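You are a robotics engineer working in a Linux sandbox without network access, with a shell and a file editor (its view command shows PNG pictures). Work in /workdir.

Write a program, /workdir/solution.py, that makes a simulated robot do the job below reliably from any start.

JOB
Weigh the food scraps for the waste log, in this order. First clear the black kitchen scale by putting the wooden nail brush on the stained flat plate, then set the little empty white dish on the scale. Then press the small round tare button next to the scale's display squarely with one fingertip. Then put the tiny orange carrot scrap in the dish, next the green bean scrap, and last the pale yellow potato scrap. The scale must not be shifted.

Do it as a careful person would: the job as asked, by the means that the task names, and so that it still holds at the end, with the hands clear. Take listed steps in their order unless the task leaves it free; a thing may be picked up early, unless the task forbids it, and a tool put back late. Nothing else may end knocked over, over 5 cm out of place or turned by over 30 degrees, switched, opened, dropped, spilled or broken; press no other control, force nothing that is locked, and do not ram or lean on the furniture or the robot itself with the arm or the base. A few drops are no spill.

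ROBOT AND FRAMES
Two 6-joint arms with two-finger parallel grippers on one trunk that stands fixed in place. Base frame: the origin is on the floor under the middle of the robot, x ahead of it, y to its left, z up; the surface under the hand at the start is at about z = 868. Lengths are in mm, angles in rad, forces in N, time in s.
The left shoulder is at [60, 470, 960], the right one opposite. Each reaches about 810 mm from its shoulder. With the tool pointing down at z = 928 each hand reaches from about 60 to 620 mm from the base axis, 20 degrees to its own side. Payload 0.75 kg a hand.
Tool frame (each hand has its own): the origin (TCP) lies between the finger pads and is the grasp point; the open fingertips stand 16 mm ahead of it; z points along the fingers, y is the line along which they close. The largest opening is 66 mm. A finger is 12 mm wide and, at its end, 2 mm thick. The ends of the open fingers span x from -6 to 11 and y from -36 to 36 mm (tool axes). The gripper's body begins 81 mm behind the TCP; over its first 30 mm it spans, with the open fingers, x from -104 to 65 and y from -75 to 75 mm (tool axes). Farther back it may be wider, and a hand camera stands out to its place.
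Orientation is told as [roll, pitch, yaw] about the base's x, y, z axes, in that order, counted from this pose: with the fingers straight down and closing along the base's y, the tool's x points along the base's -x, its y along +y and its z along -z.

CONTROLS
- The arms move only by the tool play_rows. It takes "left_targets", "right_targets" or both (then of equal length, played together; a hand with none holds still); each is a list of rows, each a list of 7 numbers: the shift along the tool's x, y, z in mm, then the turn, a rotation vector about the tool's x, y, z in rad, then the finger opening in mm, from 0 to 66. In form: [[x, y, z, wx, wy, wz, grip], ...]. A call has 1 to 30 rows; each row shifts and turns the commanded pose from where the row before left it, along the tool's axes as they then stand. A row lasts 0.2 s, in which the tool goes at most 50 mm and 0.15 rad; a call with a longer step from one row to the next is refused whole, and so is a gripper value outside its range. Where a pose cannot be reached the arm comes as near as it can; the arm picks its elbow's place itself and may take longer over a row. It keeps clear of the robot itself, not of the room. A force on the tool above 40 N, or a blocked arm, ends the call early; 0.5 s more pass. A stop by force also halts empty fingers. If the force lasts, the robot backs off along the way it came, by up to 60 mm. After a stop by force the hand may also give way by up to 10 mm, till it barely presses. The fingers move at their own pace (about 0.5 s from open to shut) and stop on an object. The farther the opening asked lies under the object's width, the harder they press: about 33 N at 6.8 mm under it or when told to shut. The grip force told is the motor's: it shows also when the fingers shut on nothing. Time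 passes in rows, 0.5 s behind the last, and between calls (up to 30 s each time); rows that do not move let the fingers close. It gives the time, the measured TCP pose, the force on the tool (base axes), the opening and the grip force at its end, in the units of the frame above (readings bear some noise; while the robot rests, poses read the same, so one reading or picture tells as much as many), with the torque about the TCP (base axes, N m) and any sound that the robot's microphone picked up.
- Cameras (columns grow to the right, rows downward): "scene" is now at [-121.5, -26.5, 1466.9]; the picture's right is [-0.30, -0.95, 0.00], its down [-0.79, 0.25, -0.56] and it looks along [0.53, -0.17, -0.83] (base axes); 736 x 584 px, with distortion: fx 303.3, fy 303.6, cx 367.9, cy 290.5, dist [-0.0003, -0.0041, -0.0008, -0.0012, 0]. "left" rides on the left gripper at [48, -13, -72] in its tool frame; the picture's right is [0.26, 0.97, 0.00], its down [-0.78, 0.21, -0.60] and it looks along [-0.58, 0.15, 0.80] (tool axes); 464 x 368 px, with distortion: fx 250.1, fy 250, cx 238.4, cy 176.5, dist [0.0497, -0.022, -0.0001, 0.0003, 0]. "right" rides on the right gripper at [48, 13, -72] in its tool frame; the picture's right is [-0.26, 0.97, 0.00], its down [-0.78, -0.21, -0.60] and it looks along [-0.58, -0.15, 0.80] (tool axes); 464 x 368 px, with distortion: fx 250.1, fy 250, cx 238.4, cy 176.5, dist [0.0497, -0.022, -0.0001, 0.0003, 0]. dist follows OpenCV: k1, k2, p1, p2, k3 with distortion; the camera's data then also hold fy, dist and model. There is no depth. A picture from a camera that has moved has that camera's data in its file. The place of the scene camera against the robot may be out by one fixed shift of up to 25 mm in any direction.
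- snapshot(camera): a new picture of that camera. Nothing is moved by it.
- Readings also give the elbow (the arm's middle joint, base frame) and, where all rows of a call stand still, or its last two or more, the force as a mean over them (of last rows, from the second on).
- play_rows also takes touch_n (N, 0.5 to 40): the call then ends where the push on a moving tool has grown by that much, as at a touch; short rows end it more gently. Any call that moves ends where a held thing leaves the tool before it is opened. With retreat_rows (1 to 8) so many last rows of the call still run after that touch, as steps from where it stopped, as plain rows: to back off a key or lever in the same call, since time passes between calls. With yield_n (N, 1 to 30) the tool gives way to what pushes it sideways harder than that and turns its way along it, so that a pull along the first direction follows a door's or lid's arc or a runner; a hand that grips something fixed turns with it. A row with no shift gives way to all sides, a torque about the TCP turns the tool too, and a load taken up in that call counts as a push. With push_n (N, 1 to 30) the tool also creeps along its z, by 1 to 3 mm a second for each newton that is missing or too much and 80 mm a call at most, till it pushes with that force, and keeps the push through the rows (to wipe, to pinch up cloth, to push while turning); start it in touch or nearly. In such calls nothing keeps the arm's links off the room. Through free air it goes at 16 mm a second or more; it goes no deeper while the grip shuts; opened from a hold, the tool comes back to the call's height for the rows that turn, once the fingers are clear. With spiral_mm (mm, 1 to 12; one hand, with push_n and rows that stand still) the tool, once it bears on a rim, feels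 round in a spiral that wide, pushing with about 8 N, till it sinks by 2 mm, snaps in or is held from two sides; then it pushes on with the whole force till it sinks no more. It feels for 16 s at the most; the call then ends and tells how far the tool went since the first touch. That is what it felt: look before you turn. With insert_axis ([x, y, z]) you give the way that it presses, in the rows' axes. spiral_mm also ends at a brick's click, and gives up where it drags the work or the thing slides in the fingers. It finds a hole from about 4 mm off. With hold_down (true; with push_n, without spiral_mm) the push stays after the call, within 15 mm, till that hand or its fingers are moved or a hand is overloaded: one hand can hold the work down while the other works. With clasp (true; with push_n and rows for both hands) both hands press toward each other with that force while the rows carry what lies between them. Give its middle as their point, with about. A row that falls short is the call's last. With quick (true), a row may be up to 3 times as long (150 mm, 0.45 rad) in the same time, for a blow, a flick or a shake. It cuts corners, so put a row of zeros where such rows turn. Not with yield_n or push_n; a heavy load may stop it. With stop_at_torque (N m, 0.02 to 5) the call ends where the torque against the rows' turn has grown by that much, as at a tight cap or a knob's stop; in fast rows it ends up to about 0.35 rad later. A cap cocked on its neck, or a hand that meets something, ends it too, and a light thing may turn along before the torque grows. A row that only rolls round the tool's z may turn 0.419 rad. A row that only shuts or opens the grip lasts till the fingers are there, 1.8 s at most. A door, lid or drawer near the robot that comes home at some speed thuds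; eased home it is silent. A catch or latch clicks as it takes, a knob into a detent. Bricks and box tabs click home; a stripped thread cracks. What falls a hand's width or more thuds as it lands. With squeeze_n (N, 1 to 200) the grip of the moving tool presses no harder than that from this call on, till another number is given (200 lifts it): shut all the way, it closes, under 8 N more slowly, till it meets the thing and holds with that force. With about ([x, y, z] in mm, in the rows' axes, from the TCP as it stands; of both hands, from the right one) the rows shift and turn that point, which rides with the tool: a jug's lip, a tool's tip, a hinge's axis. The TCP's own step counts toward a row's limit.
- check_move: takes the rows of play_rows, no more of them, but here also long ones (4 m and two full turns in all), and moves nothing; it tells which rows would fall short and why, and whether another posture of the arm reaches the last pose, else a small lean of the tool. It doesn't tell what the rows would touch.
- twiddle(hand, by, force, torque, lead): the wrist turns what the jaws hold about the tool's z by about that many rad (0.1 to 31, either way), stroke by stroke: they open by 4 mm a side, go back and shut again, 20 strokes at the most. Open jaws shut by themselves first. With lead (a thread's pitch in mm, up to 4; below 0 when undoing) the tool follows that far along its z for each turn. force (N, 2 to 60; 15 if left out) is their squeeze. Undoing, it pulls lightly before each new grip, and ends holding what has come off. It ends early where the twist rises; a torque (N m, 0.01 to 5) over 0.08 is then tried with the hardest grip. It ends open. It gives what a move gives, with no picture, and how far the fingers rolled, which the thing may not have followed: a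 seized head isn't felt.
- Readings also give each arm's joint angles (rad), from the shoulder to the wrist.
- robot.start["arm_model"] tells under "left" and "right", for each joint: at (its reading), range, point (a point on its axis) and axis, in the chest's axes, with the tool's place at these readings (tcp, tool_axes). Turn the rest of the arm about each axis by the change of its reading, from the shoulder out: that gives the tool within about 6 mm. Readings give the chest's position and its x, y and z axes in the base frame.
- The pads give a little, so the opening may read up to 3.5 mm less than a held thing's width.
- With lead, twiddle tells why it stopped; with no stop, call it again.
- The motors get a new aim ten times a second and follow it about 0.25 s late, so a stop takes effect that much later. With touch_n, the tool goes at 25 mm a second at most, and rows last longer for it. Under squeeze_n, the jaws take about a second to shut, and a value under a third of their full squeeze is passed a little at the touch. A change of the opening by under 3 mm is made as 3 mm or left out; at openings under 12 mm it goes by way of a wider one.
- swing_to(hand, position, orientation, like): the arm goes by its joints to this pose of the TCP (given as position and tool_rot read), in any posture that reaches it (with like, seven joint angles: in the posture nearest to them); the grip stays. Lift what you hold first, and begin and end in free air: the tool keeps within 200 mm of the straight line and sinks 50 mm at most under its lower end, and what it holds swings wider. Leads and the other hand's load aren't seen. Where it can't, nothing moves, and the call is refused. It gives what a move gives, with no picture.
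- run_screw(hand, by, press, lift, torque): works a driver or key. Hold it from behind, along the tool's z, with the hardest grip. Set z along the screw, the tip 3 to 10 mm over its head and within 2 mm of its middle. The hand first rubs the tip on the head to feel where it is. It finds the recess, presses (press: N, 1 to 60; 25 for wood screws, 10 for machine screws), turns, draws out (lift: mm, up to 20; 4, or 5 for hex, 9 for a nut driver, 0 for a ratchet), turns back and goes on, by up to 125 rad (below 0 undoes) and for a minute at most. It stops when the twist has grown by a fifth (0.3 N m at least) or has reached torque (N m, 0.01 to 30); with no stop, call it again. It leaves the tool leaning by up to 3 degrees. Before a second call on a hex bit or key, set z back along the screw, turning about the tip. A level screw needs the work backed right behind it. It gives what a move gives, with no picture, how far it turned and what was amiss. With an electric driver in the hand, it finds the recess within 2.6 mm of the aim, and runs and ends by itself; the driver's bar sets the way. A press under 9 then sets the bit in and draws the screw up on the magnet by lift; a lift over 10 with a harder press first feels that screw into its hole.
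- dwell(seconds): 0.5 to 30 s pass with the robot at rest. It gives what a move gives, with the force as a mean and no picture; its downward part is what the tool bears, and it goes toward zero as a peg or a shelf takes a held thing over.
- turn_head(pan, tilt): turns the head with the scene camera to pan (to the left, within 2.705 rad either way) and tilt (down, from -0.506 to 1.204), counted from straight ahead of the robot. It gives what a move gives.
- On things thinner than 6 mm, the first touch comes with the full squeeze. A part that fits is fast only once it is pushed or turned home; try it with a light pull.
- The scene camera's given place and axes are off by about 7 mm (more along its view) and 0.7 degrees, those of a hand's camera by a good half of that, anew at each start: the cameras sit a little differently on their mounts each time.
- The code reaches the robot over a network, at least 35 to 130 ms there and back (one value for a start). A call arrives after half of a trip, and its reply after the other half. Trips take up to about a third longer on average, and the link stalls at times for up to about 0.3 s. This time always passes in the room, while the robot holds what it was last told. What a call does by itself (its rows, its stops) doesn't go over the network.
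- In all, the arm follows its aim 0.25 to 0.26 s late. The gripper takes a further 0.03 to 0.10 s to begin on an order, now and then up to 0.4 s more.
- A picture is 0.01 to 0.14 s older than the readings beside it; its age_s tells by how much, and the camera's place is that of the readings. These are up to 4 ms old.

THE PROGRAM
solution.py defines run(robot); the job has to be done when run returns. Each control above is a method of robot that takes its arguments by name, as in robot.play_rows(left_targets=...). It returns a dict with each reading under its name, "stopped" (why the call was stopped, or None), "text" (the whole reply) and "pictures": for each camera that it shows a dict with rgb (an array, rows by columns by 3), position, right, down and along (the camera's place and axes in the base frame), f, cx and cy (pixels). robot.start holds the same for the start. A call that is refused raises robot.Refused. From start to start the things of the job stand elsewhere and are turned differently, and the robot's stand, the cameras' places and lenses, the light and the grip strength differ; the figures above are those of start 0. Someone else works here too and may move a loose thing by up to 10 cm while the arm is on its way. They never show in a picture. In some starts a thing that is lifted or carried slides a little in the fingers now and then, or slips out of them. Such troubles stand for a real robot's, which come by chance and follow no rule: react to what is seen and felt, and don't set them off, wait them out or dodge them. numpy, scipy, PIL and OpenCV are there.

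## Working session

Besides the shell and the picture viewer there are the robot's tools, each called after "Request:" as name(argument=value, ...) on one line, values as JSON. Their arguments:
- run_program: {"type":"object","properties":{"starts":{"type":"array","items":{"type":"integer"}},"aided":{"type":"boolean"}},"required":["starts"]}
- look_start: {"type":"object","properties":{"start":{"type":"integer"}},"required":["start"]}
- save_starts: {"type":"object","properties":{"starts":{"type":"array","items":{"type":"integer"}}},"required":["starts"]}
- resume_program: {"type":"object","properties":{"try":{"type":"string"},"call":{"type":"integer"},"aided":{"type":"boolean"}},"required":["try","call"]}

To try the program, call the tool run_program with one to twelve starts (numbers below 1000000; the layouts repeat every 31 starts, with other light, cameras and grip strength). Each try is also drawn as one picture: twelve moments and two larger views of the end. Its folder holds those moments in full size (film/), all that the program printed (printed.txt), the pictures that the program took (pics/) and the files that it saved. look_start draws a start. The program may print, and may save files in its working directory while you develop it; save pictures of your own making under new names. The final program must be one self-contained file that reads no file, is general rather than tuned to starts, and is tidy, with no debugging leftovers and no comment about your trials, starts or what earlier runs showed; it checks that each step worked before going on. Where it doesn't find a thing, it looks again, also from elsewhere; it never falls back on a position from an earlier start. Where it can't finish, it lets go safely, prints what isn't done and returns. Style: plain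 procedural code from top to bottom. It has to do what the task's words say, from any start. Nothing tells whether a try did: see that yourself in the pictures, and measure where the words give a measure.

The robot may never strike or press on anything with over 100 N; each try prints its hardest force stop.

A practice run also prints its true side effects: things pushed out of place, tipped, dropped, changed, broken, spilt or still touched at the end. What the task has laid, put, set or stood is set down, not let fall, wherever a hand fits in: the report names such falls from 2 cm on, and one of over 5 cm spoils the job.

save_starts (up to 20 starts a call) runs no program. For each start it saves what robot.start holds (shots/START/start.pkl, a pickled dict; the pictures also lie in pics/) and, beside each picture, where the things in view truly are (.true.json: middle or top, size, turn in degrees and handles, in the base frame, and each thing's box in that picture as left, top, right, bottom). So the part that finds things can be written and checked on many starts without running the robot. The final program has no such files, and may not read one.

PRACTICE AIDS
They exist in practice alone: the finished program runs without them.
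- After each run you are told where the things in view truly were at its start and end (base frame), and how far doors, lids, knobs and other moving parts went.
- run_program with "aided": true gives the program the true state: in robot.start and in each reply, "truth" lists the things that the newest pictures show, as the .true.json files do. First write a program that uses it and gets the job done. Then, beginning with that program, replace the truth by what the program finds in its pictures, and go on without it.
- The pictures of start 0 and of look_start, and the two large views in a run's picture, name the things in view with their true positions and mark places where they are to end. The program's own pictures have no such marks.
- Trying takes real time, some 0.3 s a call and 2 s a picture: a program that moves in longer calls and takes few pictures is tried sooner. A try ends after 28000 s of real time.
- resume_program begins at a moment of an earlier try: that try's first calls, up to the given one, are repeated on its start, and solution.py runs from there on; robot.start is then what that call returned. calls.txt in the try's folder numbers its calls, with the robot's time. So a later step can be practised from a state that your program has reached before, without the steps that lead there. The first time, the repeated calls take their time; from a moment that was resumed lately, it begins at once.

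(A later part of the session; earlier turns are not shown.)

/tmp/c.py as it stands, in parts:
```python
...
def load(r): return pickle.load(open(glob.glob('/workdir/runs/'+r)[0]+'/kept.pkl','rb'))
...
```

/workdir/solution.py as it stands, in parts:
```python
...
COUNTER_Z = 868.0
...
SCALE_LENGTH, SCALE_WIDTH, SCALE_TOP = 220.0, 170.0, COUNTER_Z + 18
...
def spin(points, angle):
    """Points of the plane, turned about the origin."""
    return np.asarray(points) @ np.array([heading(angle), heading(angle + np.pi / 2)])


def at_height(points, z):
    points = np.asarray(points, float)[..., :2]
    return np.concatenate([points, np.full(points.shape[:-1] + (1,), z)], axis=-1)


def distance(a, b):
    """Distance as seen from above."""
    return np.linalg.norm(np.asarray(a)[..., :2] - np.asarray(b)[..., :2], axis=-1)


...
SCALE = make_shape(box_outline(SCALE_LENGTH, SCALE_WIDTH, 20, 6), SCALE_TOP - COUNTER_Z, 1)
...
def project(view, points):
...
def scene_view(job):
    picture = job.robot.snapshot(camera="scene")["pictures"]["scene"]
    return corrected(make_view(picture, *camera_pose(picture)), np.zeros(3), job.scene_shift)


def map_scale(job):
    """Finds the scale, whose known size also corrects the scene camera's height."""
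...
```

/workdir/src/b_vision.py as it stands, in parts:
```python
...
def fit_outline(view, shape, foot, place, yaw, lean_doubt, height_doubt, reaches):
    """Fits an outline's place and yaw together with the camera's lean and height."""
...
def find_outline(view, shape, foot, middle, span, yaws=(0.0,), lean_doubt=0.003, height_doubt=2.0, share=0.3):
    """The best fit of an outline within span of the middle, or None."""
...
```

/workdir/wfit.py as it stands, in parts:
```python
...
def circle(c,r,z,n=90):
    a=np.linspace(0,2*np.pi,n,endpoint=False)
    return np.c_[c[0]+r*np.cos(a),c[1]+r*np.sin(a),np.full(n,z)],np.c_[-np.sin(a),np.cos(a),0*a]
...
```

```bash
cd /workdir && cat src/a_head.py src/c_arms.py; cat /tmp/r.py
```

```text
"""Weigh the food scraps: brush to the plate, dish on the scale, tare, then carrot, bean and potato.

The scene camera gives a map of the counter. Each hand camera is calibrated against its own fingers,
finds the arm's true lean and offset from the outlines of the scale and the dish, and guides every
grasp and the key press. Heights are confirmed by touch. Lengths are in mm, angles in rad.
"""
from types import SimpleNamespace

import cv2
import numpy as np
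from scipy.optimize import least_squares
from scipy.spatial.transform import Rotation

# The things of the job. Places on the scale count from its middle, x away from its display.
COUNTER_Z = 868.0
WORK_MIDDLE, WORK_SPAN = np.array([450.0, -20.0]), np.array([290.0, 600.0])
SCALE_LENGTH, SCALE_WIDTH, SCALE_TOP = 220.0, 170.0, COUNTER_Z + 18
PAN_PLACE = np.array([18.0, 0.0])
DISPLAY_PLACE, DISPLAY_SIZE = np.array([-86.0, 0.0]), np.array([24.0, 60.0])
BUTTON_PLACE, BUTTON_TOP = np.array([-86.0, -55.0]), SCALE_TOP + 3
DISH_RADIUS, DISH_HEIGHT, DISH_FLOOR = 65.0, 29.0, 8.0
PLATE_RADIUS, PLATE_HEIGHT, PLATE_FLOOR = 100.0, 19.0, 6.0
BRUSH_LENGTH, BRUSH_WIDTH, BRUSH_HEIGHT, BRUSH_WOOD = 95.0, 36.0, 34.0, 18.0
TIMER_RADIUS, TIMER_HEIGHT = 33.0, 58.0
SCRAP_RADIUS, SCRAP_MIDDLE = 9.0, 3.0
SCRAP_HUES = {"carrot": (13, 30.5), "bean": (62, 105), "potato": (38, 56)}

# The hand, in tool axes: the middle and the ends of the fingertips' edge, and the open jaws.
TIP = np.array([3.5, 0.0, 16.0])
TIP_ENDS = np.array([[-1.4, 0.0, 16.0], [8.3, 0.0, 16.0]])
OPEN = 66.0
DOWN = np.diag([-1.0, 1.0, -1.0])
UP = np.array([0.0, 0.0, 1.0])


class Trouble(Exception):
    """A step cannot be finished."""


# ---------------------------------------------------------------- geometry

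def turn(vector):
    return Rotation.from_rotvec(vector).as_matrix()


def turn_vector(matrix):
    return Rotation.from_matrix(matrix).as_rotvec()


def heading(angle):
    return np.array([np.cos(angle), np.sin(angle)])


def bearing(vector):
    return np.arctan2(vector[1], vector[0])


def wrap(angle, period=2 * np.pi):
    return (angle + period / 2) % period - period / 2


def spin(points, angle):
    """Points of the plane, turned about the origin."""
    return np.asarray(points) @ np.array([heading(angle), heading(angle + np.pi / 2)])


def at_height(points, z):
    points = np.asarray(points, float)[..., :2]
    return np.concatenate([points, np.full(points.shape[:-1] + (1,), z)], axis=-1)


def distance(a, b):
    """Distance as seen from above."""
    return np.linalg.norm(np.asarray(a)[..., :2] - np.asarray(b)[..., :2], axis=-1)


def circle_outline(radius, count=90):
    normals = heading(np.linspace(0, 2 * np.pi, count, endpoint=False)).T
    return radius * normals, normals


def box_outline(length, width, corner, spacing):
    """Points and outward normals of a rectangle with round corners."""
    points, normals = [], []
    for side, (depth, span) in enumerate([(length, width), (width, length)] * 2):
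        half = span / 2 - corner
        along = np.linspace(-half, half, int(2 * half / spacing) + 1)
        arc = heading(np.linspace(0, np.pi / 2, 7)[1:-1]).T
        edge = np.vstack([np.c_[np.full(len(along), depth / 2), along],
                          [depth / 2 - corner, half] + corner * arc])
        points.append(spin(edge, side * np.pi / 2))
        normals.append(spin(np.vstack([np.tile([1.0, 0.0], (len(along), 1)), arc]), side * np.pi / 2))
    return np.vstack(points), np.vstack(normals)


def make_shape(outline, height, outside):
    """An outline at a height over its foot; outside is +1 if it is brighter around it, else -1."""
    return SimpleNamespace(points=outline[0], normals=outline[1], height=height, outside=outside)


SCALE = make_shape(box_outline(SCALE_LENGTH, SCALE_WIDTH, 20, 6), SCALE_TOP - COUNTER_Z, 1)
DISH = make_shape(circle_outline(DISH_RADIUS), DISH_HEIGHT, -1)
PLATE = make_shape(circle_outline(PLATE_RADIUS), PLATE_HEIGHT, -1)
BRUSH = make_shape(box_outline(BRUSH_LENGTH, BRUSH_WIDTH, 11, 40), BRUSH_HEIGHT, -1)
DISPLAY = make_shape(box_outline(*DISPLAY_SIZE, 0.5, 2), 0.0, -1)


# ---------------------------------------------------------------- the arms

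JOINTS = [0, 1, 3, 4, 5, 6]
# Friction leaves each joint this far behind its command, by the way that it last turned.
# When the shoulder lifts, it lags the more the farther out the arm's weight hangs (rad per mm).
LAG_RISING = np.array([1.5, 8.5, 7.5, 2.5, 1.5, 2.0]) / 1000
LAG_FALLING = -np.array([2.5, 0.0, 7.0, 2.5, 4.5, 2.5]) / 1000
LAG_LIFTING = -np.array([0.0, 0.06, 0.0, 0.0, 0.0, 0.0]) / 1000
WRIST_BEHIND, WRIST_REACH = 200.0, 582.0
TRAVEL_Z = COUNTER_Z + 110


def tool_axes(yaw, slant=(0.0, 0.0)):
    """Fingers down, turned by yaw, then slanted so that they point along the level vector slant."""
    return turn([slant[1], -slant[0], 0]) @ turn(yaw * UP) @ DOWN


def yaw_and_slant(axes):
    level = axes[:2, 2]
    size = np.linalg.norm(level)
    slant = level * np.arctan2(size, -axes[2, 2]) / max(size, 1e-9)
    return bearing(turn([-slant[1], slant[0], 0]) @ -axes[:, 0]), slant


def read_pose(reply, hand):
    return (np.array(reply[hand + "_position"], float),
            Rotation.from_euler("xyz", reply[hand + "_tool_rot"]).as_matrix() @ DOWN)


def make_arm(robot, hand):
    """An arm's state. Its pose and aim are as the motors read; lean and shift lead to the map."""
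    model = robot.start["arm_model"][hand]
    chest = np.array(robot.start["chest position"], float)
    position, axes = read_pose(robot.start, hand)
    camera, camera_axes = camera_pose(robot.start["pictures"][hand])
    mount = (axes.T @ (camera - position), axes.T @ camera_axes)
    arm = SimpleNamespace(robot=robot, hand=hand, model=model, chest=chest, shoulder=chest + model["point"][1],
                          aim=(position, axes), opening=OPEN, told_mount=mount, mount=mount,
                          lean=np.zeros(3), shift=np.zeros(3), free_trailing=0.0)
    take_readings(arm, robot.start)
    return arm


def take_readings(arm, reply):
    arm.pose = read_pose(reply, arm.hand)
    arm.joints = np.array(reply[arm.hand + "_joint angles"], float)[JOINTS]
    arm.width = reply[arm.hand + "_grip_width"]
    arm.push = reply[arm.hand + "_contact_force"][2]


def outward(arm, place):
    """The direction from the arm's shoulder to a place on the map."""
    return bearing(np.asarray(place)[:2] - arm.shift[:2] - arm.shoulder[:2])


def lean_at(arm, position):
    """The tool's lean against its reading; it turns with the arm about the shoulder."""
    return turn(turn(outward(arm, position) * UP) @ arm.lean)


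def to_map(arm, position, axes):
    return position + arm.shift, lean_at(arm, position + arm.shift) @ axes


def to_readings(arm, position, axes):
    return position - arm.shift, lean_at(arm, position).T @ axes


def tool_pose(arm):
    return to_map(arm, *arm.pose)


def spare_reach(arm, position, axes):
    """How much farther the wrist could go from the shoulder at this pose; below 0 it is out of reach."""
    position, axes = to_readings(arm, position, axes)
    return WRIST_REACH - np.linalg.norm(position - WRIST_BEHIND * axes[:, 2] - arm.shoulder)


def within_reach(arm, position, axes):
    """The pose's position, drawn in toward the shoulder as far as the arm needs."""
    position = np.array(position, float)
    for _ in range(80):
        if spare_reach(arm, position, axes) >= 0:
            break
        position[:2] -= 5 * heading(outward(arm, position))
    return position


def pose_of_joints(arm, joints):
    """The tool's pose at these joint angles, and its Jacobian."""
    rotation, offset, hinges = np.eye(3), arm.chest, []
    for index, angle in zip(JOINTS, joints):
        axis, point = np.array(arm.model["axis"][index]), np.array(arm.model["point"][index])
        hinges.append((rotation @ axis, rotation @ point + offset))
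        step = turn(axis / np.linalg.norm(axis) * (angle - arm.model["at"][index]))
        rotation, offset = rotation @ step, offset + rotation @ (point - step @ point)
    position = rotation @ arm.model["tcp"] + offset
    jacobian = np.array([np.r_[np.cross(axis, position - point), axis] for axis, point in hinges]).T
    return position, rotation @ Rotation.from_matrix(np.transpose(arm.model["tool_axes"])).as_matrix(), jacobian


def joints_of_pose(arm, position, axes, joints):
    weights = np.array([1, 1, 1, 300, 300, 300])
    for _ in range(30):
        here, here_axes, jacobian = pose_of_joints(arm, joints)
        miss = weights * np.r_[position - here, turn_vector(axes @ here_axes.T)]
        if np.abs(miss).max() < 0.02:
            break
        jacobian = weights[:, None] * jacobian
        step = np.linalg.solve(jacobian.T @ jacobian + 25 * np.eye(6), jacobian.T @ miss)
        joints = joints + step / max(1, np.abs(step).max() / 0.3)
    return joints


def pose_between(arm, start, end, share):
    """Blends two poses by way of an arc about the shoulder, along which each joint turns one way."""
    ends = []
    for position, axes in (start, end):
        way, (yaw, slant) = bearing(position - arm.shoulder), yaw_and_slant(axes)
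        ends.append(np.r_[way, distance(position, arm.shoulder), position[2], wrap(yaw - way), spin(slant, -way)])
    way, radius, z, roll, *slant = ends[0] + share * (ends[1] - ends[0])
    return at_height(arm.shoulder[:2] + radius * heading(way), z), tool_axes(way + roll, spin(slant, way))


def commands_to(arm, goal, pace):
    """Commanded poses that ease the tool to the goal, each joint's lag allowed for all along the way."""
    marks = [pose_between(arm, arm.pose, goal, share) for share in np.linspace(0, 1, 5)]
    length = sum(np.linalg.norm(b[0] - a[0]) for a, b in zip(marks, marks[1:]))
    sweep = sum(np.linalg.norm(turn_vector(b[1] @ a[1].T)) for a, b in zip(marks, marks[1:]))
    count = int(1.6 * max(length / pace, sweep / 0.11)) + 2
    joints = resting = joints_of_pose(arm, *arm.pose, arm.joints)
    lag = felt = joints_of_pose(arm, *arm.aim, joints) - joints
    commands = []
    for share in (1 - np.cos(np.linspace(0, np.pi, count + 1)[1:])) / 2:
        position, axes = pose_between(arm, arm.pose, goal, share)
        joints = joints_of_pose(arm, position, axes, joints)
        rising, falling = LAG_RISING, LAG_FALLING + LAG_LIFTING * distance(position - 120 * axes[:, 2], arm.shoulder)
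        if length + 200 * sweep < 90:
            known = np.clip(felt, 1.7 * falling - 0.004, 1.7 * rising + 0.004)
            rising = np.where(known > 0.3 * rising, known, rising)
            falling = np.where(known < 0.7 * falling, known, falling)
        turning = np.abs(joints - resting) > 0.002
        lag = np.where(turning, np.where(joints > resting, rising, falling), np.clip(lag, falling, rising))
        resting = np.where(turning, joints, resting)
        (here, here_axes, _), (ahead, ahead_axes, _) = pose_of_joints(arm, joints), pose_of_joints(arm, joints + lag)
        commands.append((position + ahead - here, ahead_axes @ here_axes.T @ axes))
    return commands + commands[-1:]


def play(arm, poses, **options):
    """Plays rows through the commanded poses; tells whether the arm got to the last one."""
    steps, (last, last_axes) = [], arm.aim
    for position, axes in poses:
        shift, twist = position - last, turn_vector(last_axes.T @ axes)
        parts = int(max(np.linalg.norm(shift) / 49, np.linalg.norm(twist) / 0.147)) + 1
        for _ in range(parts):
            row = np.r_[last_axes.T @ shift / parts, twist / parts, arm.opening].tolist()
            last, last_axes = last + shift / parts, last_axes @ turn(twist / parts)
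            steps.append((row, (last, last_axes)))
    for first in range(0, len(steps), 30):
        rows, aims = zip(*steps[first:first + 30])
        reply = arm.robot.play_rows(**{arm.hand + "_targets": list(rows)}, **options)
        fell_short = "short by" in reply["text"]
        if reply["stopped"]:
            arm.aim = read_pose(reply, arm.hand)
        else:
            arm.aim = commands_to(arm, read_pose(reply, arm.hand), 40.0)[-1] if fell_short else aims[-1]
        take_readings(arm, reply)
        log('play', arm.hand, len(rows), arm.aim[0], arm.pose[0] - arm.aim[0], reply[arm.hand + '_contact_force'], arm.width, reply['stopped'] or '', level=0 if reply['stopped'] or 'short' in reply['text'] or 'sound' in reply['text'] or 'heard' in reply['text'] else 2, extra=reply['text'])  #DBG
        record(arm, rows, reply)  #DBG
        if reply["stopped"] or fell_short:
            return False
    return True


def move(arm, position, axes, pace=40.0):
    """Eases the tool to a pose on the map, at most pace mm a row; tells whether it got through."""
    goal = to_readings(arm, position, axes)
    for _ in range(3):
        if not play(arm, commands_to(arm, goal, pace)):
            return False
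        if distance(arm.pose[0], goal[0]) < 5:
            break
    log('moved', arm.hand, _sys._getframe(1).f_code.co_name, position, 'err', arm.pose[0] - goal[0], np.degrees(turn_vector(arm.pose[1] @ goal[1].T)), 'tries', _ + 1, level=1)  #DBG
    return True


def rise(arm, z, pace=25.0):
    """Lifts the TCP to at least this height; the soft arm may need a second go."""
    for _ in range(3):
        position, axes = tool_pose(arm)
        if position[2] > z - 4:
            break
        if not move(arm, within_reach(arm, at_height(position, z), axes), axes, pace):
            return False
    return True


def travel(arm, position, axes):
    """Takes the empty hand up, across and down to a pose."""
    if distance(tool_pose(arm)[0], position) > 40:
        above = within_reach(arm, at_height(position, TRAVEL_Z), axes)
        if not rise(arm, TRAVEL_Z, 40.0) or (position[2] < TRAVEL_Z and not move(arm, above, axes)):
            return False
    return move(arm, position, axes)


def park(arm):
    """Takes the hand out of the scene camera's way, beside its shoulder."""
    home = arm.shoulder + [200, 0.1 * arm.shoulder[1], 160] + arm.shift
    for lift in (40, 80, 120):
        if np.linalg.norm(tool_pose(arm)[0] - home) < 30:
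            return
        rise(arm, TRAVEL_Z + lift, 40.0)
        move(arm, home, tool_axes(0.0))


def set_jaws(arm, opening, squeeze=200.0):
    if opening != arm.opening:
        arm.opening = opening
        play(arm, [arm.aim] * 3, squeeze_n=squeeze)


def holds(arm):
    return arm.opening == 0 and arm.width > 0.7


def feel_down(arm, highest, lowest, step=1.5):
    """Sinks in small steps till the tool meets something, as expected between two heights of the TCP.

    Friction also stalls the arm for a moment, so above the highest only a clear push counts as a touch.
    """
    heights, free_push, arm.free_trailing = [arm.pose[0][2]], np.inf, 0.0
    while tool_pose(arm)[0][2] > lowest:
        if not play(arm, [(arm.aim[0] - step * UP, arm.aim[1])]):
            return True
        heights.append(arm.pose[0][2])
        trailing = arm.pose[0][2] - arm.aim[0][2]
        if heights[-2] - heights[-1] > 0.8 * step:
            free_push, arm.free_trailing = arm.push, trailing
        slack = 6 if free_push < np.inf else 12
        stalled = trailing > slack and len(heights) > 3 and heights[-4] - heights[-1] < 0.6 * step
        pushing = trailing > 6 and arm.push > free_push + 8
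        if trailing > 19 or pushing or (stalled and tool_pose(arm)[0][2] < highest):
            log('touch', arm.hand, 'at %.1f in' % tool_pose(arm)[0][2], highest, lowest, 'steps', -np.diff(heights)[-8:], 'trail', trailing, 'push', arm.push, free_push)  #DBG
            return True
    log('no touch', arm.hand, tool_pose(arm)[0][2], 'steps', -np.diff(heights)[-8:])  #DBG
    return False


def ease_off(arm):
    """Takes back the part of the command that presses on what the tool has met, but not so far that it lifts."""
    play(arm, [(at_height(arm.aim[0], arm.pose[0][2] - max(arm.free_trailing - 3, 1)), arm.aim[1])])


def carry(arm, position, axes, pace):
    """Lifts the load to a pose's height and takes it across; tells whether it got there, still held."""
    for higher in (0, 20):
        goal = within_reach(arm, position + higher * UP, axes)
        arrived = rise(arm, goal[2], 12.0) and holds(arm) and move(arm, goal, axes, pace)
        if arrived or not holds(arm):
            return holds(arm)
    return False


def set_down(arm, rest_z, leeway):
    """Lowers the load till it bears on something, which is expected with the TCP at rest_z."""
    position, axes = tool_pose(arm)
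    if position[2] > rest_z + 18:
        move(arm, at_height(position, rest_z + 14), axes, 8.0)
    if holds(arm) and feel_down(arm, rest_z + 9, rest_z - leeway):
        ease_off(arm)


def let_go(arm, opening, back):
    """Opens the jaws and draws the fingers straight back."""
    set_jaws(arm, opening)
    position, axes = tool_pose(arm)
    move(arm, position - back * axes[:, 2] + 8 * UP, axes, 15.0)


def hand_view(arm):
    """A new picture from the hand's camera, placed on the map."""
    picture = arm.robot.snapshot(camera=arm.hand)["pictures"][arm.hand]
    camera, camera_axes = camera_pose(picture)
    axes = camera_axes @ arm.told_mount[1].T
    position, axes = to_map(arm, camera - axes @ arm.told_mount[0], axes)
    view = make_view(picture, position + axes @ arm.mount[0], axes @ arm.mount[1], position)
    hide_fingers(view, arm.mount, arm.width)
    keep(view, arm.hand)  #DBG
    return view


import sys,glob,json,numpy as np,cv2,io,contextlib
sys.path.insert(0,'/workdir')
from solution import *
from multiprocessing import Pool
def pic(f):
    c=json.load(open(f[:-4]+'.json'));c['rgb']=cv2.imread(f)[...,::-1];return c
def one(run):
    fs=sorted(glob.glob(run+'/pics/*_scene.png'))[1:]
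    if len(fs)<5: return ''
    it=iter(fs)
    robot=SimpleNamespace(turn_head=lambda **k:None,snapshot=lambda camera:{'pictures':{'scene':pic(next(it))}})
    job=SimpleNamespace(robot=robot,scene_shift=np.zeros(3),timer=None)
    map_scale(job);out=[]
    for f in fs[1:14]:
        b=io.StringIO()
        with contextlib.redirect_stdout(b): refresh_map(job,scene_view(job))
        if b.getvalue(): out.append((f[-13:],b.getvalue().strip()))
    return run,out
if __name__=='__main__':
    cv2.setNumThreads(1)
    runs=sorted(glob.glob('runs/02[3-8]_start*')+glob.glob('runs/03*_start*'))
    R=[r for r in Pool(2).map(one,runs) if r]
    print(len(R),[r for r in R if r[1]])
```

```bash
cd /workdir && cat runs/039_start1050/printed.txt; cat > /tmp/r2.py <<'E'
import sys,glob,json,numpy as np,cv2,io,contextlib
sys.path.insert(0,'/workdir')
from solution import *
def pic(f):
    c=json.load(open(f[:-4]+'.json'));c['rgb']=cv2.imread(f)[...,::-1];return c
run=sys.argv[1]
fs=sorted(glob.glob(run+'/pics/*_scene.png'))[1:]
it=iter(fs)
robot=SimpleNamespace(turn_head=lambda **k:None,snapshot=lambda camera:{'pictures':{'scene':pic(next(it))}})
job=SimpleNamespace(robot=robot,scene_shift=np.zeros(3),timer=None)
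map_scale(job)
print(fs[0],job.scale.place,job.scale.yaw,job.scale.share,job.scene_shift)
for f in fs[1:]:
    view=scene_view(job)
    s=fit_outline(view, SCALE, COUNTER_Z, job.scale.place, job.scale.yaw, 0.003, 2.0, (3, 2, 2))
    s2=find_outline(view, SCALE, COUNTER_Z, job.scale.place, 120, job.scale.yaw + np.radians(np.arange(-30, 31, 3)), share=s.share + 0.1)
    print(f[-13:],np.round(s.place-job.scale.place,1),round(s.share,2),round(s.quality,2), s2 and (np.round(s2.place-job.scale.place,1),round(s2.share,2),round(s2.quality,2),round(s2.yaw-job.scale.yaw,3)))
E
python3 /tmp/r2.py runs/039_start1050; cat src/b_vision.py
```

```text
The scale has shifted by 14 mm.
Done: the brush is on the plate, the scale is tared and the three scraps are in the dish.
runs/039_start1050/pics/005_scene.png [274.42782808  24.64479667] -0.0787579620845052 0.753968253968254 [ 0.          0.         12.89909757]
020_scene.png [-2.9 -0.1] 0.71 0.71 None
021_scene.png [-0.5 -0.2] 0.75 0.75 None
033_scene.png [-1.2  0.1] 0.74 0.74 None
050_scene.png [ 0.4 -0.2] 0.75 0.75 None
051_scene.png [ 1.6 -0.2] 0.75 0.75 None
052_scene.png [ 1.7 -0.3] 0.75 0.75 None
092_scene.png [ 0.4 -0.1] 0.73 0.73 (array([13.5, -1.3]), np.float64(0.84), np.float64(0.84), np.float64(-0.001))
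122_scene.png [ 0.9 -0. ] 0.74 0.74 (array([13.8, -1.2]), np.float64(0.85), np.float64(0.85), np.float64(-0.0))
123_scene.png [-2.8  0.2] 0.72 0.72 None
124_scene.png [ 0.9 -0.2] 0.75 0.75 (array([13.4, -1.3]), np.float64(0.85), np.float64(0.85), np.float64(0.0))
170_scene.png [ 1.  -0.4] 0.75 0.75 None
171_scene.png [ 2.  -0.3] 0.73 0.73 None
172_scene.png [ 3.  -0.4] 0.73 0.73 None
220_scene.png [ 1.1 -0.2] 0.76 0.76 None
232_scene.png [ 1.6 -0.2] 0.75 0.75 None
242_scene.png [ 0.4 -0.2] 0.75 0.75 None
252_scene.png [ 2.2 -0.2] 0.75 0.75 None
262_scene.png [ 1.7 -0.4] 0.75 0.75 None
263_scene.png [ 0.2 -0.1] 0.74 0.74 None
264_scene.png [-1.2 -0. ] 0.74 0.74 (array([12.8, -1.6]), np.float64(0.84), np.float64(0.84), np.float64(-0.001))
309_scene.png [ 3.6 -0.6] 0.75 0.75 None
310_scene.png [ 1.5 -0.2] 0.74 0.74 None
311_scene.png [ 1.3 -0.3] 0.75 0.75 None
# ---------------------------------------------------------------- pictures

def camera_pose(picture):
    axes = np.c_[picture["right"], picture["down"], picture["along"]]
    return np.array(picture["position"], float), Rotation.from_matrix(axes).as_matrix()


def make_view(picture, position, axes, pivot=None):
    """A picture with its camera's pose; a correction of its lean turns it about the pivot."""
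    rgb = picture["rgb"].astype(np.float32)
    free = np.zeros(rgb.shape[:2], np.float32)
    free[3:-3, 3:-3] = 1
    return SimpleNamespace(
        rgb=rgb, gray=cv2.GaussianBlur(rgb.mean(axis=2), (0, 0), 0.7), free=free,
        position=position, axes=axes, pivot=position if pivot is None else pivot,
        focal=np.array([picture["f"], picture.get("fy", picture["f"])], float),
        centre=np.array([picture["cx"], picture["cy"]], float),
        dist=np.array(picture.get("dist", np.zeros(5)), float))


def corrected(view, lean, shift):
    """The same view with its camera turned about the pivot and shifted."""
    rotation = turn(lean)
    return SimpleNamespace(**{**vars(view), "axes": rotation @ view.axes, "pivot": view.pivot + shift,
                              "position": view.pivot + rotation @ (view.position - view.pivot) + shift})


def project(view, points):
    local = (np.asarray(points, float) - view.position) @ view.axes
    flat = local[..., :2] / np.maximum(local[..., 2:], 1e-3)
    x, y = np.clip(flat[..., 0], -1.3, 1.3), np.clip(flat[..., 1], -1.1, 1.1)
    k1, k2, p1, p2, k3 = view.dist
    r2 = x * x + y * y
    bent = flat * (1 + r2 * (k1 + r2 * (k2 + r2 * k3)))[..., None] + np.stack(
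        [2 * p1 * x * y + p2 * (r2 + 2 * x * x), p1 * (r2 + 2 * y * y) + 2 * p2 * x * y], axis=-1)
    return np.clip(view.centre + view.focal * bent, -5000, 5000)


def sight_lines(view, pixels):
    flat = (np.asarray(pixels, float) - view.centre) / view.focal
    flat = cv2.undistortPoints(flat.reshape(-1, 1, 2), np.eye(3), view.dist).reshape(flat.shape)
    return at_height(flat, 1.0) @ view.axes.T


def on_plane(view, pixels, z):
    """Where the pixels' lines of sight meet a level plane."""
    lines = sight_lines(view, pixels)
    return view.position[:2] + lines[..., :2] * (z - view.position[2]) / np.minimum(lines[..., 2:], -0.05)


def sample(image, pixels, border=cv2.BORDER_REPLICATE):
    pixels = np.asarray(pixels, np.float32)
    grid = pixels.reshape(-1, 1, 2) if pixels.ndim < 3 else pixels
    values = cv2.remap(image, grid, None, cv2.INTER_LINEAR, borderMode=border)
    return values.reshape(pixels.shape[:-1] + image.shape[2:])


def in_sight(view, pixels):
    return sample(view.free, pixels, cv2.BORDER_CONSTANT) > 0.99


def plane_grid(middle, span, step, yaw=0.0):
    xs, ys = (np.arange(-int(half / step), int(half / step) + 1) * step for half in span)
    return np.asarray(middle)[:2] + spin(np.stack(np.meshgrid(xs, ys, indexing="ij"), axis=-1), yaw)


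def find_edges(view, points, tangents, reach, sign):
    """Seeks the strongest step in brightness across each point of a line in space.

    Returns the steps' pixels, the line's normals in the picture, and which steps are distinct.
    """
    pixels = project(view, points)
    along = project(view, points + 0.1 * tangents) - pixels
    along /= np.linalg.norm(along, axis=1, keepdims=True) + 1e-9
    normals = np.c_[-along[:, 1], along[:, 0]]
    offsets = np.arange(-reach - 1, reach + 1.1, 0.5)
    profile = sample(view.gray, pixels[:, None] + offsets[:, None] * normals[:, None])
    steps = sign * (profile[:, 4:] - profile[:, :-4])
    best = np.clip(steps.argmax(axis=1), 1, steps.shape[1] - 2)
    before, peak, after = (steps[np.arange(len(best)), best + k] for k in (-1, 0, 1))
    fine = np.clip((before - after) / np.minimum(before - 2 * peak + after, -1e-6), -1, 1)
    found = pixels + normals * (offsets[best + 2] + 0.25 * fine)[:, None]
    distinct = (peak > 3) & (peak >= np.maximum(before, after))
    return found, normals, distinct & in_sight(view, pixels) & in_sight(view, found)


# ---------------------------------------------------------------- the fingers in a hand's picture

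def finger_edges(opening):
    """Points and tangents of the straight edges that outline the two fingertips, in tool axes."""
    points, tangents = [], []
    corners = np.array([[14.7, 15.3, -15], [8.3, 2.25, 16], [8.3, 0, 16], [-1.4, 0, 16], [-17.7, 4.5, -30]])
    for side in (-1, 1):
        finger = (corners + [0, opening / 2, 0]) * [1, side, 1]
        for first, count in ((0, 14), (2, 8), (3, 14)):
            edge = finger[first + 1] - finger[first]
            points.append(finger[first] + np.linspace(0.12, 0.88, count)[:, None] * edge)
            tangents.append(np.tile(side * edge / np.linalg.norm(edge), (count, 1)))
    return np.vstack(points), np.vstack(tangents)


def fit_mount(view, opening):
    """Corrects a hand camera's pose in tool axes till the fingers fit; also tells how well they do."""
    points, tangents = finger_edges(opening)
    normals = find_edges(view, points, tangents, 2, 1)[1]
    shifts = np.mgrid[-18:19:2, -18:19:2, -40:41:2].reshape(3, -1).T @ view.axes.T
    pixels = project(view, points - shifts[:, None])
    contrast = sample(view.gray, pixels + 5 * normals) - sample(view.gray, pixels - 5 * normals)
    guess = np.r_[0.0, 0.0, 0.0, shifts[np.clip(contrast, -40, 40).sum(axis=1).argmax()]]
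    for reach in (10, 7, 5, 3, 2):
        found, normals, ok = find_edges(corrected(view, guess[:3], guess[3:]), points, tangents, reach, 1)

        def misses(v):
            return ((project(corrected(view, v[:3], v[3:]), points) - found) * normals).sum(axis=1)

        guess = least_squares(lambda v: np.r_[misses(v)[ok], v[:3] / 0.02, v[3:] / 15], guess, loss="cauchy",
                              f_scale=max(0.6, reach / 4), x_scale=[0.01] * 3 + [1] * 3, max_nfev=20).x
    fitting = ok & (np.abs(misses(guess)) < 0.6)
    return corrected(view, guess[:3], guess[3:]), fitting.reshape(2, -1).mean(axis=1).min()


def hide_fingers(view, mount, opening):
    """Marks the part of a hand's picture that the fingers cover."""
    blade = [[8.3, 0, 16], [-1.4, 0, 16], [8.3, 2.3, 16], [-26, 7, -55], [20, 26, -42], [20, 5, -55], [-5, 35, -55]]
    knuckle = [[19, 3, -27], [27, 4, -36], [19, 21, -27], [27, 25, -36], [27, 28, -50], [20, 5, -55]]
    camera = SimpleNamespace(**{**vars(view), "position": mount[0], "axes": mount[1]})
    covered = np.zeros(view.free.shape, np.uint8)
    for side in (-1, 1):
        for part in (blade, knuckle):
            pixels = project(camera, (np.array(part) + [0, opening / 2, 0]) * [1, side, 1])
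            cv2.fillConvexPoly(covered, cv2.convexHull(np.round(pixels).astype(np.int32)), 1)
    view.free[cv2.dilate(covered, np.ones((7, 7), np.uint8)) > 0] = 0


# ---------------------------------------------------------------- outlines: scale, dish and plate

def outline_candidates(view, shape, foot, middle, span, yaws, count):
    """The likeliest places and yaws of an outline, from the edge directions in a view from above."""
    step = 2.0
    size = int(np.linalg.norm(shape.points, axis=1).max() / step) + 5
    grid = plane_grid(middle, np.broadcast_to(span, 2) + size * step, step)
    pixels = project(view, at_height(grid, foot + shape.height))
    top = cv2.GaussianBlur(sample(view.gray, pixels), (0, 0), 0.7)
    gx, gy = np.gradient(top)
    weight = cv2.erode(in_sight(view, pixels).astype(np.float32), np.ones((3, 3))) / (gx * gx + gy * gy + 6)
    field = np.dstack([(gx * gx - gy * gy) * weight, 2 * gx * gy * weight]).astype(np.float32)
    scores = []
    for yaw in yaws:
        cells = np.round(spin(shape.points, yaw) / step).astype(int) + size
        kernel = np.zeros((2 * size + 1, 2 * size + 1, 2), np.float32)
        kernel[cells[:, 0], cells[:, 1]] = heading(2 * (bearing(shape.normals.T) + yaw)).T
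        scores.append(cv2.matchTemplate(field, cv2.GaussianBlur(kernel, (0, 0), 1.2), cv2.TM_CCORR))
    best, which = np.max(scores, axis=0), np.argmax(scores, axis=0)
    candidates = []
    for _ in range(count):
        i, j = np.unravel_index(best.argmax(), best.shape)
        candidates.append((grid[i + size, j + size], yaws[which[i, j]]))
        best[max(i - 4, 0):i + 5, max(j - 4, 0):j + 5] = -np.inf
    return candidates


def fit_outline(view, shape, foot, place, yaw, lean_doubt, height_doubt, reaches):
    """Fits an outline's place and yaw together with the camera's lean and height."""
    count = len(shape.points)
    guess = np.zeros(6)

    def posed(v):
        return (corrected(view, [v[3], v[4], 0], v[5] * UP),
                at_height(place + v[:2] + spin(shape.points, yaw + v[2]), foot + shape.height))

    def misses(v):
        return ((project(*posed(v)) - found) * normals).sum(axis=1)

    for reach in reaches:
        tangents = at_height(spin(shape.normals, yaw + guess[2] + np.pi / 2), 0)
        found, normals, ok = find_edges(*posed(guess), tangents, reach, shape.outside)
        soft = max(0.5, reach / 4)

        def cost(v):
            off = misses(v)[ok] / soft
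            return np.r_[np.sign(off) * np.sqrt(np.log1p(off * off)), v / doubts]

        doubts = np.array([30, 30, 0.2, lean_doubt, lean_doubt, height_doubt])
        guess = least_squares(cost, guess, x_scale=doubts, max_nfev=15).x
    seen = in_sight(view, project(*posed(guess))).sum()
    fitting = (ok & (np.abs(misses(guess)) < 0.8)).sum()
    return SimpleNamespace(place=place + guess[:2], yaw=yaw + guess[2], foot=foot,
                           lean=np.array([guess[3], guess[4], 0]), shift=guess[5] * UP, view=posed(guess)[0],
                           share=fitting / count, quality=fitting / max(seen, 1))


def find_outline(view, shape, foot, middle, span, yaws=(0.0,), lean_doubt=0.003, height_doubt=2.0, share=0.3):
    """The best fit of an outline within span of the middle, or None."""
    reaches = (8, 6, 4, 3, 2) if lean_doubt > 0.005 else (3, 2, 2)
    fits = [fit_outline(view, shape, foot, place, yaw, lean_doubt, height_doubt, reaches)
            for place, yaw in outline_candidates(view, shape, foot, middle, span, yaws, 4)]
    best = max(fits, key=lambda fit: fit.share * fit.quality)
    return best if best.share > share and best.quality > 0.55 else None


# ---------------------------------------------------------------- colours: brush, timer and scraps

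def true_colours(view):
    """The picture without its colour cast, taking the counter and the crockery as grey."""
    rgb = cv2.GaussianBlur(view.rgb, (0, 0), 0.6)
    high, low = rgb.max(axis=2), rgb.min(axis=2)
    grey = (high > 70) & (high < 250) & (high - low < 0.27 * high) & (view.free > 0)
    if grey.sum() < 300:
        return rgb
    cast = np.median(rgb[grey] / rgb[grey].mean(axis=1, keepdims=True), axis=0)
    balanced = rgb / cast.astype(np.float32)
    glare = np.clip((low - 200) / 40, 0, 1)[..., None] * np.clip((high - 240) / 12, 0, 1)[..., None]
    return balanced + glare * (balanced.mean(axis=2, keepdims=True) - balanced)


def coloured_patches(view, hues, least_saturation):
    """Connected patches of a range of hues (in degrees), each as a mask."""
    hue, saturation, value = cv2.split(cv2.cvtColor(true_colours(view), cv2.COLOR_RGB2HSV))
    mask = (((hue - hues[0]) % 360 < hues[1] - hues[0]) & (saturation > least_saturation)
            & (saturation * value > 16))
    count, labels, stats, _ = cv2.connectedComponentsWithStats(mask.astype(np.uint8))
    return [labels == k for k in range(1, count) if stats[k, cv2.CC_STAT_AREA] >= 60]


def patch_border(patch):
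    contours = cv2.findContours(patch.astype(np.uint8), cv2.RETR_EXTERNAL, cv2.CHAIN_APPROX_NONE)[0]
    return max(contours, key=len)[:, 0].astype(float)


def find_timer(view):
    """The place of the red timer that stands among the scraps, or None."""
    for patch in coloured_patches(view, (-20, 12), 0.5):
        border = on_plane(view, patch_border(patch), COUNTER_Z + TIMER_HEIGHT - 8)
        place, radius = cv2.minEnclosingCircle(border.astype(np.float32))
        if 24 < radius < 45 and (np.abs(place - WORK_MIDDLE) < WORK_SPAN).all():
            return np.array(place)
    return None


def brush_silhouette(view, place, yaw, foot):
    """The corners of the brush's wooden back as the view would show it."""
    top = foot + BRUSH_HEIGHT
    block = [at_height(place + spin(BRUSH.points * scale, yaw), z)
             for scale, z in (([0.95, 0.86], top), (1, top - 4), (1, top - BRUSH_WOOD))]
    corners = project(view, np.vstack(block))
    return corners[cv2.convexHull(corners.astype(np.float32), returnPoints=False)[:, 0]]


def find_brush(view, foot_at, middle, span):
    """Fits the brush's wooden back to the wood-coloured patches; foot_at gives what it would lie on."""
    clear = SimpleNamespace(free=cv2.erode(view.free, np.ones((3, 3))))
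    fits = []
    for patch in coloured_patches(view, (16, 50), 0.27):
        border = patch_border(patch)
        foot = foot_at(on_plane(view, border.mean(axis=0), SCALE_TOP + BRUSH_HEIGHT))
        level = foot + BRUSH_HEIGHT - BRUSH_WOOD / 2
        _, sides, angle = cv2.minAreaRect(on_plane(view, border, level).astype(np.float32))
        place = on_plane(view, border.mean(axis=0), level)
        border = border[in_sight(clear, border)]
        if (np.abs(place - middle) > span).any() or not 55 < max(sides) < 400 or len(border) < 30:
            continue
        pixel = np.linalg.norm(at_height(place, level) - view.position) / view.focal[0]

        def misses(v):
            hull = brush_silhouette(view, v[:2], v[2], foot + v[3])
            edges = np.roll(hull, -1, axis=0) - hull
            normals = np.c_[edges[:, 1], -edges[:, 0]] / (np.linalg.norm(edges, axis=1, keepdims=True) + 1e-9)
            return np.r_[(border @ normals.T - (hull * normals).sum(axis=1)).max(axis=1) * pixel, [v[3]] * 4]

        yaw = np.radians(angle) + (np.pi / 2 if sides[1] > sides[0] else 0)
        best = least_squares(misses, [*place, yaw, 0], loss="soft_l1", x_scale=[1, 1, 0.03, 1], max_nfev=40).x
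        hull = np.round(brush_silhouette(view, best[:2], best[2], foot + best[3])).astype(np.int32)
        body = cv2.fillConvexPoly(np.zeros(patch.shape, np.uint8), hull, 1) > 0
        overlap = (body & patch).sum() / ((body & (view.free > 0)) | patch).sum()
        if overlap > 0.62 and (body & patch).sum() > 0.45 * cv2.contourArea(hull):
            fits.append(SimpleNamespace(place=best[:2], yaw=best[2], foot=foot + best[3], overlap=overlap))
    return max(fits, key=lambda fit: fit.overlap, default=None)


def find_scraps(view, foot_behind, middle, span):
    """All small ovals in the scraps' hues within span of the middle, the most vivid first.

    foot_behind gives the height of what a thing seen at a pixel lies on.
    """
    rgb = true_colours(view)
    tint = (np.maximum(rgb[..., 0], rgb[..., 1]) - rgb[..., 2]) / (rgb.max(axis=2) + 25)
    vivid = rgb * np.maximum(tint, 0.01)[..., None] ** 2
    hues = cv2.cvtColor(cv2.GaussianBlur(vivid, (0, 0), 1.0), cv2.COLOR_RGB2HSV)[..., 0]
    nearest = np.argmin([np.abs(hues - np.mean(band)) for band in SCRAP_HUES.values()], axis=0)
    _, labels, stats, centres = cv2.connectedComponentsWithStats((tint > 0.13).astype(np.uint8))
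    scraps = []
    for label in np.nonzero(stats[1:, cv2.CC_STAT_AREA] >= 4)[0] + 1:
        foot = foot_behind(centres[label])
        place = on_plane(view, centres[label], foot + SCRAP_MIDDLE)
        pixel = np.linalg.norm(at_height(place, foot) - view.position) / view.focal[0]
        if (np.abs(place - middle) > span).any() or stats[label, 2:4].max() * pixel > 70:
            continue
        for index, (kind, (low, high)) in enumerate(SCRAP_HUES.items()):
            part = (labels == label) & (nearest == index)
            if part.sum() < max(4, 0.15 * stats[label, cv2.CC_STAT_AREA]):
                continue
            strength = np.percentile(tint[part], 85)
            pixels = np.argwhere(part & (tint > 0.55 * strength))[:, ::-1]
            if strength < 0.18 or len(pixels) < 4:
                continue
            spots = on_plane(view, pixels, foot + SCRAP_MIDDLE)
            lines = sight_lines(view, pixels)
            facing = lines / np.linalg.norm(lines, axis=1, keepdims=True) * pixel * view.focal[0]
            width, length = 4 * np.sqrt(np.abs(np.linalg.eigvalsh(np.cov(facing.T))[1:]))
            slope = (place - view.position[:2]) / (view.position[2] - foot)
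            axes = np.linalg.eigh(np.cov(spots.T) - np.outer(slope, slope) * (SCRAP_MIDDLE / 2) ** 2)[1]
            hue = cv2.cvtColor(vivid[part].mean(axis=0)[None, None], cv2.COLOR_RGB2HSV)[0, 0, 0]
            if low < hue < high and 7 < length < 27 and 3.5 < width < 17 and rgb[part].max(axis=1).mean() > 20:
                scraps.append(SimpleNamespace(kind=kind, place=spots.mean(axis=0), yaw=bearing(axes[:, 1]),
                                              foot=foot, strength=strength, steeply_seen=np.linalg.norm(slope) < 1.2))
                scraps[-1].hue, scraps[-1].size = hue, (length, width)  #DBG
    return sorted(scraps, key=lambda scrap: -scrap.strength)


# ---------------------------------------------------------------- the tare button and the display

def find_button(view, middle, yaw):
    """The place of the button near the middle, by the white T on its cap, or None."""
    step = 0.4
    x, y = np.moveaxis(plane_grid([0, 0], [7, 7], step), -1, 0)
    letter = ((np.abs(x - 3.9) < 1.1) & (np.abs(y) < 4.1)) | ((np.abs(x - 0.3) < 4.7) & (np.abs(y) < 1.2))
    letter = cv2.GaussianBlur(letter.astype(np.float32), (0, 0), 0.6 / step)
    grid = plane_grid(middle, [27, 22], step, yaw)
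    top = sample(view.gray, project(view, at_height(grid, BUTTON_TOP)))
    scores = cv2.matchTemplate(top, letter, cv2.TM_CCOEFF_NORMED)
    i, j = np.unravel_index(scores.argmax(), scores.shape)
    log('button score', scores.max())  #DBG
    return grid[i + len(letter) // 2, j + len(letter) // 2] if scores.max() > 0.7 else None


def text_width(view, middle, yaw):
    """How wide the display's text is, or None if it cannot be read in this view."""
    display = find_outline(view, DISPLAY, SCALE_TOP, middle, 18, (yaw,), height_doubt=8.0, share=0.6)
    if display is None:
        return None
    step = 0.5
    pixels = project(display.view, at_height(plane_grid(display.place, [6, 27.5], step, display.yaw), SCALE_TOP))
    face = sample(view.gray, pixels)
    blank = cv2.morphologyEx(face, cv2.MORPH_CLOSE, np.ones((1, 15)), borderType=cv2.BORDER_REPLICATE)
    ink = np.percentile(1 - face / (blank + 1), 85, axis=0)
    if not in_sight(view, pixels).all() or ink.max() < 0.15:
        return None
    return step * np.ptp(np.nonzero(ink > 0.45 * ink.max())[0])
```

```bash
cd /workdir && cat > /tmp/r3.py <<'E'
import sys,glob,json,numpy as np,cv2,io,contextlib
sys.path.insert(0,'/workdir')
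from solution import *
def pic(f):
    c=json.load(open(f[:-4]+'.json'));c['rgb']=cv2.imread(f)[...,::-1];return c
run='runs/039_start1050'
robot=SimpleNamespace(turn_head=lambda **k:None,snapshot=lambda camera:{'pictures':{'scene':pic(run+'/pics/005_scene.png')}})
job=SimpleNamespace(robot=robot,scene_shift=np.zeros(3),timer=None)
map_scale(job)
out=[]
for f in ('005','122'):
    robot.snapshot=lambda camera:{'pictures':{'scene':pic(run+f'/pics/{f}_scene.png')}}
    view=scene_view(job)
    K=7
    c=project(view,at_height(job.scale.place,SCALE_TOP)).astype(int)
    im=cv2.resize(view.rgb[c[1]-55:c[1]+55,c[0]-50:c[0]+50,::-1].astype(np.uint8),None,fx=K,fy=K,interpolation=cv2.INTER_CUBIC)
    for off,col in (([0,0],(0,0,255)),([13.5,-1.3],(0,255,0))):
        px=project(view,at_height(job.scale.place+off+spin(SCALE.points,job.scale.yaw),SCALE_TOP))
        for p in px: cv2.circle(im,tuple(((p-c+[50,55]+0.5)*K).astype(int)),2,col,-1)
    out.append(im)
cv2.imwrite('v/a.png',np.hstack(out))
E
python3 /tmp/r3.py
```

```text
(no output)
```

View /workdir/v/a.png

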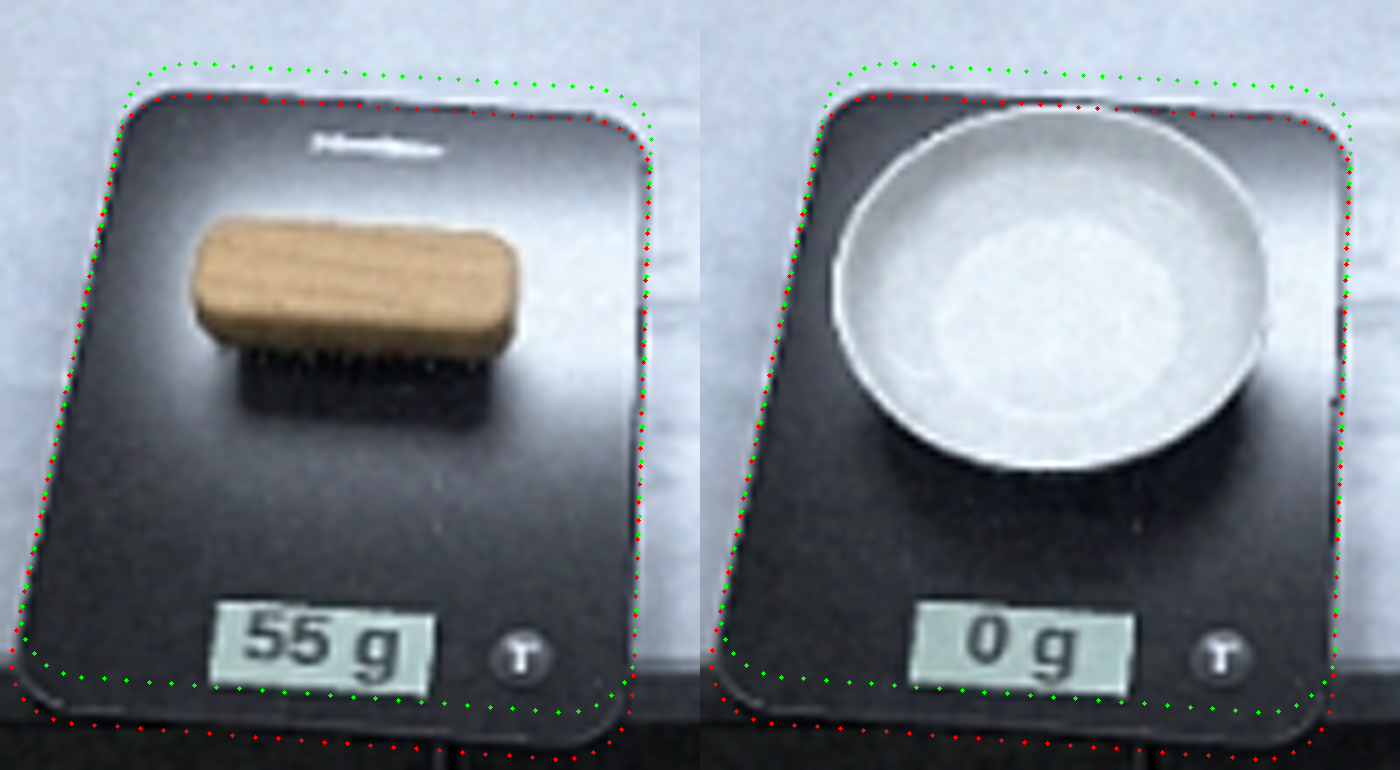

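```bash
cd /workdir && cat > /tmp/r4.py <<'E'
import sys,glob,json,numpy as np,cv2,io,contextlib,pickle
sys.path.insert(0,'/workdir')
from solution import *
from multiprocessing import Pool
def pic(f):
    c=json.load(open(f[:-4]+'.json'));c['rgb']=cv2.imread(f)[...,::-1];return c
def one(run):
    fs=sorted(glob.glob(run+'/pics/*_scene.png'))[1:]
    if len(fs)<5: return None
    it=iter(fs)
    robot=SimpleNamespace(turn_head=lambda **k:None,snapshot=lambda camera:{'pictures':{'scene':pic(next(it))}})
    job=SimpleNamespace(robot=robot,scene_shift=np.zeros(3),timer=None)
    map_scale(job);out=[]
    for f in fs[1:]:
        view=scene_view(job)
        s=fit_outline(view, SCALE, COUNTER_Z, job.scale.place, job.scale.yaw, 0.003, 2.0, (3, 2, 2))
        out.append((s.share,distance(s.place,job.scale.place)))
    return run,job.scale.share,job.scene_shift[2],np.array(out)
if __name__=='__main__':
    cv2.setNumThreads(1)
    runs=sorted(glob.glob('runs/03*_start*'))
    R=[r for r in Pool(2).map(one,runs) if r]
    for r,sh,z,o in R: print(r[5:],'%.2f z %.0f'%(sh,z),'min %.2f med %.2f'%(o[:,0].min(),np.median(o[:,0])),'maxd %.1f'%o[:,1].max(),end=' | ')
E
time python3 /tmp/r4.py
```

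```text
030_start100 0.84 z 5 min 0.74 med 0.80 maxd 0.4 | 030_start101 0.88 z 12 min 0.77 med 0.81 maxd 2.8 | 030_start102 0.96 z -8 min 0.79 med 0.90 maxd 0.9 | 030_start103 0.92 z -9 min 0.64 med 0.69 maxd 8.2 | 030_start104 0.71 z -3 min 0.68 med 0.70 maxd 0.6 | 030_start105 0.79 z -20 min 0.71 med 0.75 maxd 3.7 | 030_start106 0.87 z 1 min 0.79 med 0.84 maxd 0.5 | 030_start107 0.90 z -17 min 0.63 med 0.70 maxd 4.5 | 030_start108 0.83 z -8 min 0.77 med 0.83 maxd 0.4 | 030_start109 0.83 z -0 min 0.72 med 0.79 maxd 0.8 | 030_start110 0.79 z -3 min 0.57 med 0.75 maxd 3.5 | 030_start111 0.82 z 3 min 0.77 med 0.78 maxd 1.3 | 031_start112 0.90 z 5 min 0.83 med 0.85 maxd 0.8 | 031_start113 0.83 z -3 min 0.79 med 0.81 maxd 0.6 | 031_start114 0.83 z -5 min 0.75 med 0.77 maxd 0.4 | 031_start115 0.82 z -1 min 0.75 med 0.77 maxd 0.9 | 031_start116 0.72 z -29 min 0.71 med 0.73 maxd 0.5 | 031_start117 0.87 z -2 min 0.63 med 0.77 maxd 5.3 | 031_start118 0.73 z -2 min 0.63 med 0.67 maxd 0.7 | 031_start119 0.96 z 10 min 0.87 med 0.91 maxd 2.2 | 031_start120 0.75 z 5 min 0.68 med 0.73 maxd 2.2 | 031_start121 0.82 z -19 min 0.71 med 0.75 maxd 0.9 | 031_start122 0.90 z -8 min 0.76 med 0.80 maxd 1.5 | 031_start123 0.85 z -2 min 0.80 med 0.84 maxd 0.7 | 032_start124 0.91 z -8 min 0.83 med 0.89 maxd 0.8 | 032_start125 0.87 z 7 min 0.83 med 0.85 maxd 1.5 | 032_start126 0.86 z 1 min 0.77 med 0.80 maxd 0.9 | 032_start127 0.84 z 4 min 0.73 med 0.79 maxd 0.9 | 032_start128 0.94 z 2 min 0.86 med 0.88 maxd 0.5 | 032_start129 0.93 z -2 min 0.82 med 0.90 maxd 0.9 | 032_start130 0.80 z -1 min 0.71 med 0.74 maxd 1.6 | 032_start147 0.78 z 4 min 0.66 med 0.73 maxd 0.7 | 032_start211 0.70 z -7 min 0.59 med 0.65 maxd 1.4 | 032_start320 0.80 z -1 min 0.72 med 0.75 maxd 0.5 | 032_start455 0.80 z -13 min 0.77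 med 0.80 maxd 1.3 | 032_start789 0.90 z -9 min 0.65 med 0.66 maxd 3.9 | 033_start147 0.79 z 4 min 0.64 med 0.70 maxd 1.1 | 039_start1002 0.79 z -7 min 0.75 med 0.78 maxd 0.6 | 039_start1012 0.83 z -10 min 0.82 med 0.83 maxd 0.7 | 039_start1013 0.83 z 5 min 0.83 med 0.84 maxd 0.9 | 039_start1041 0.80 z -6 min 0.71 med 0.73 maxd 0.9 | 039_start1048 0.79 z -10 min 0.79 med 0.79 maxd 0.4 | 039_start1050 0.75 z 13 min 0.71 med 0.75 maxd 3.6 | 039_start1056 0.83 z -3 min 0.74 med 0.75 maxd 0.7 | 039_start1061 0.83 z -1 min 0.73 med 0.79 maxd 0.8 | 039_start1076 0.85 z -10 min 0.79 med 0.80 maxd 0.8 | 039_start1078 0.84 z 2 min 0.79 med 0.79 maxd 1.7 | 039_start1096 0.69 z 2 min 0.67 med 0.68 maxd 1.0 | 039_start1097 0.81 z -14 min 0.75 med 0.80 maxd 0.9 | 
real	1m15.409s
user	2m9.507s
sys	0m2.068s
```

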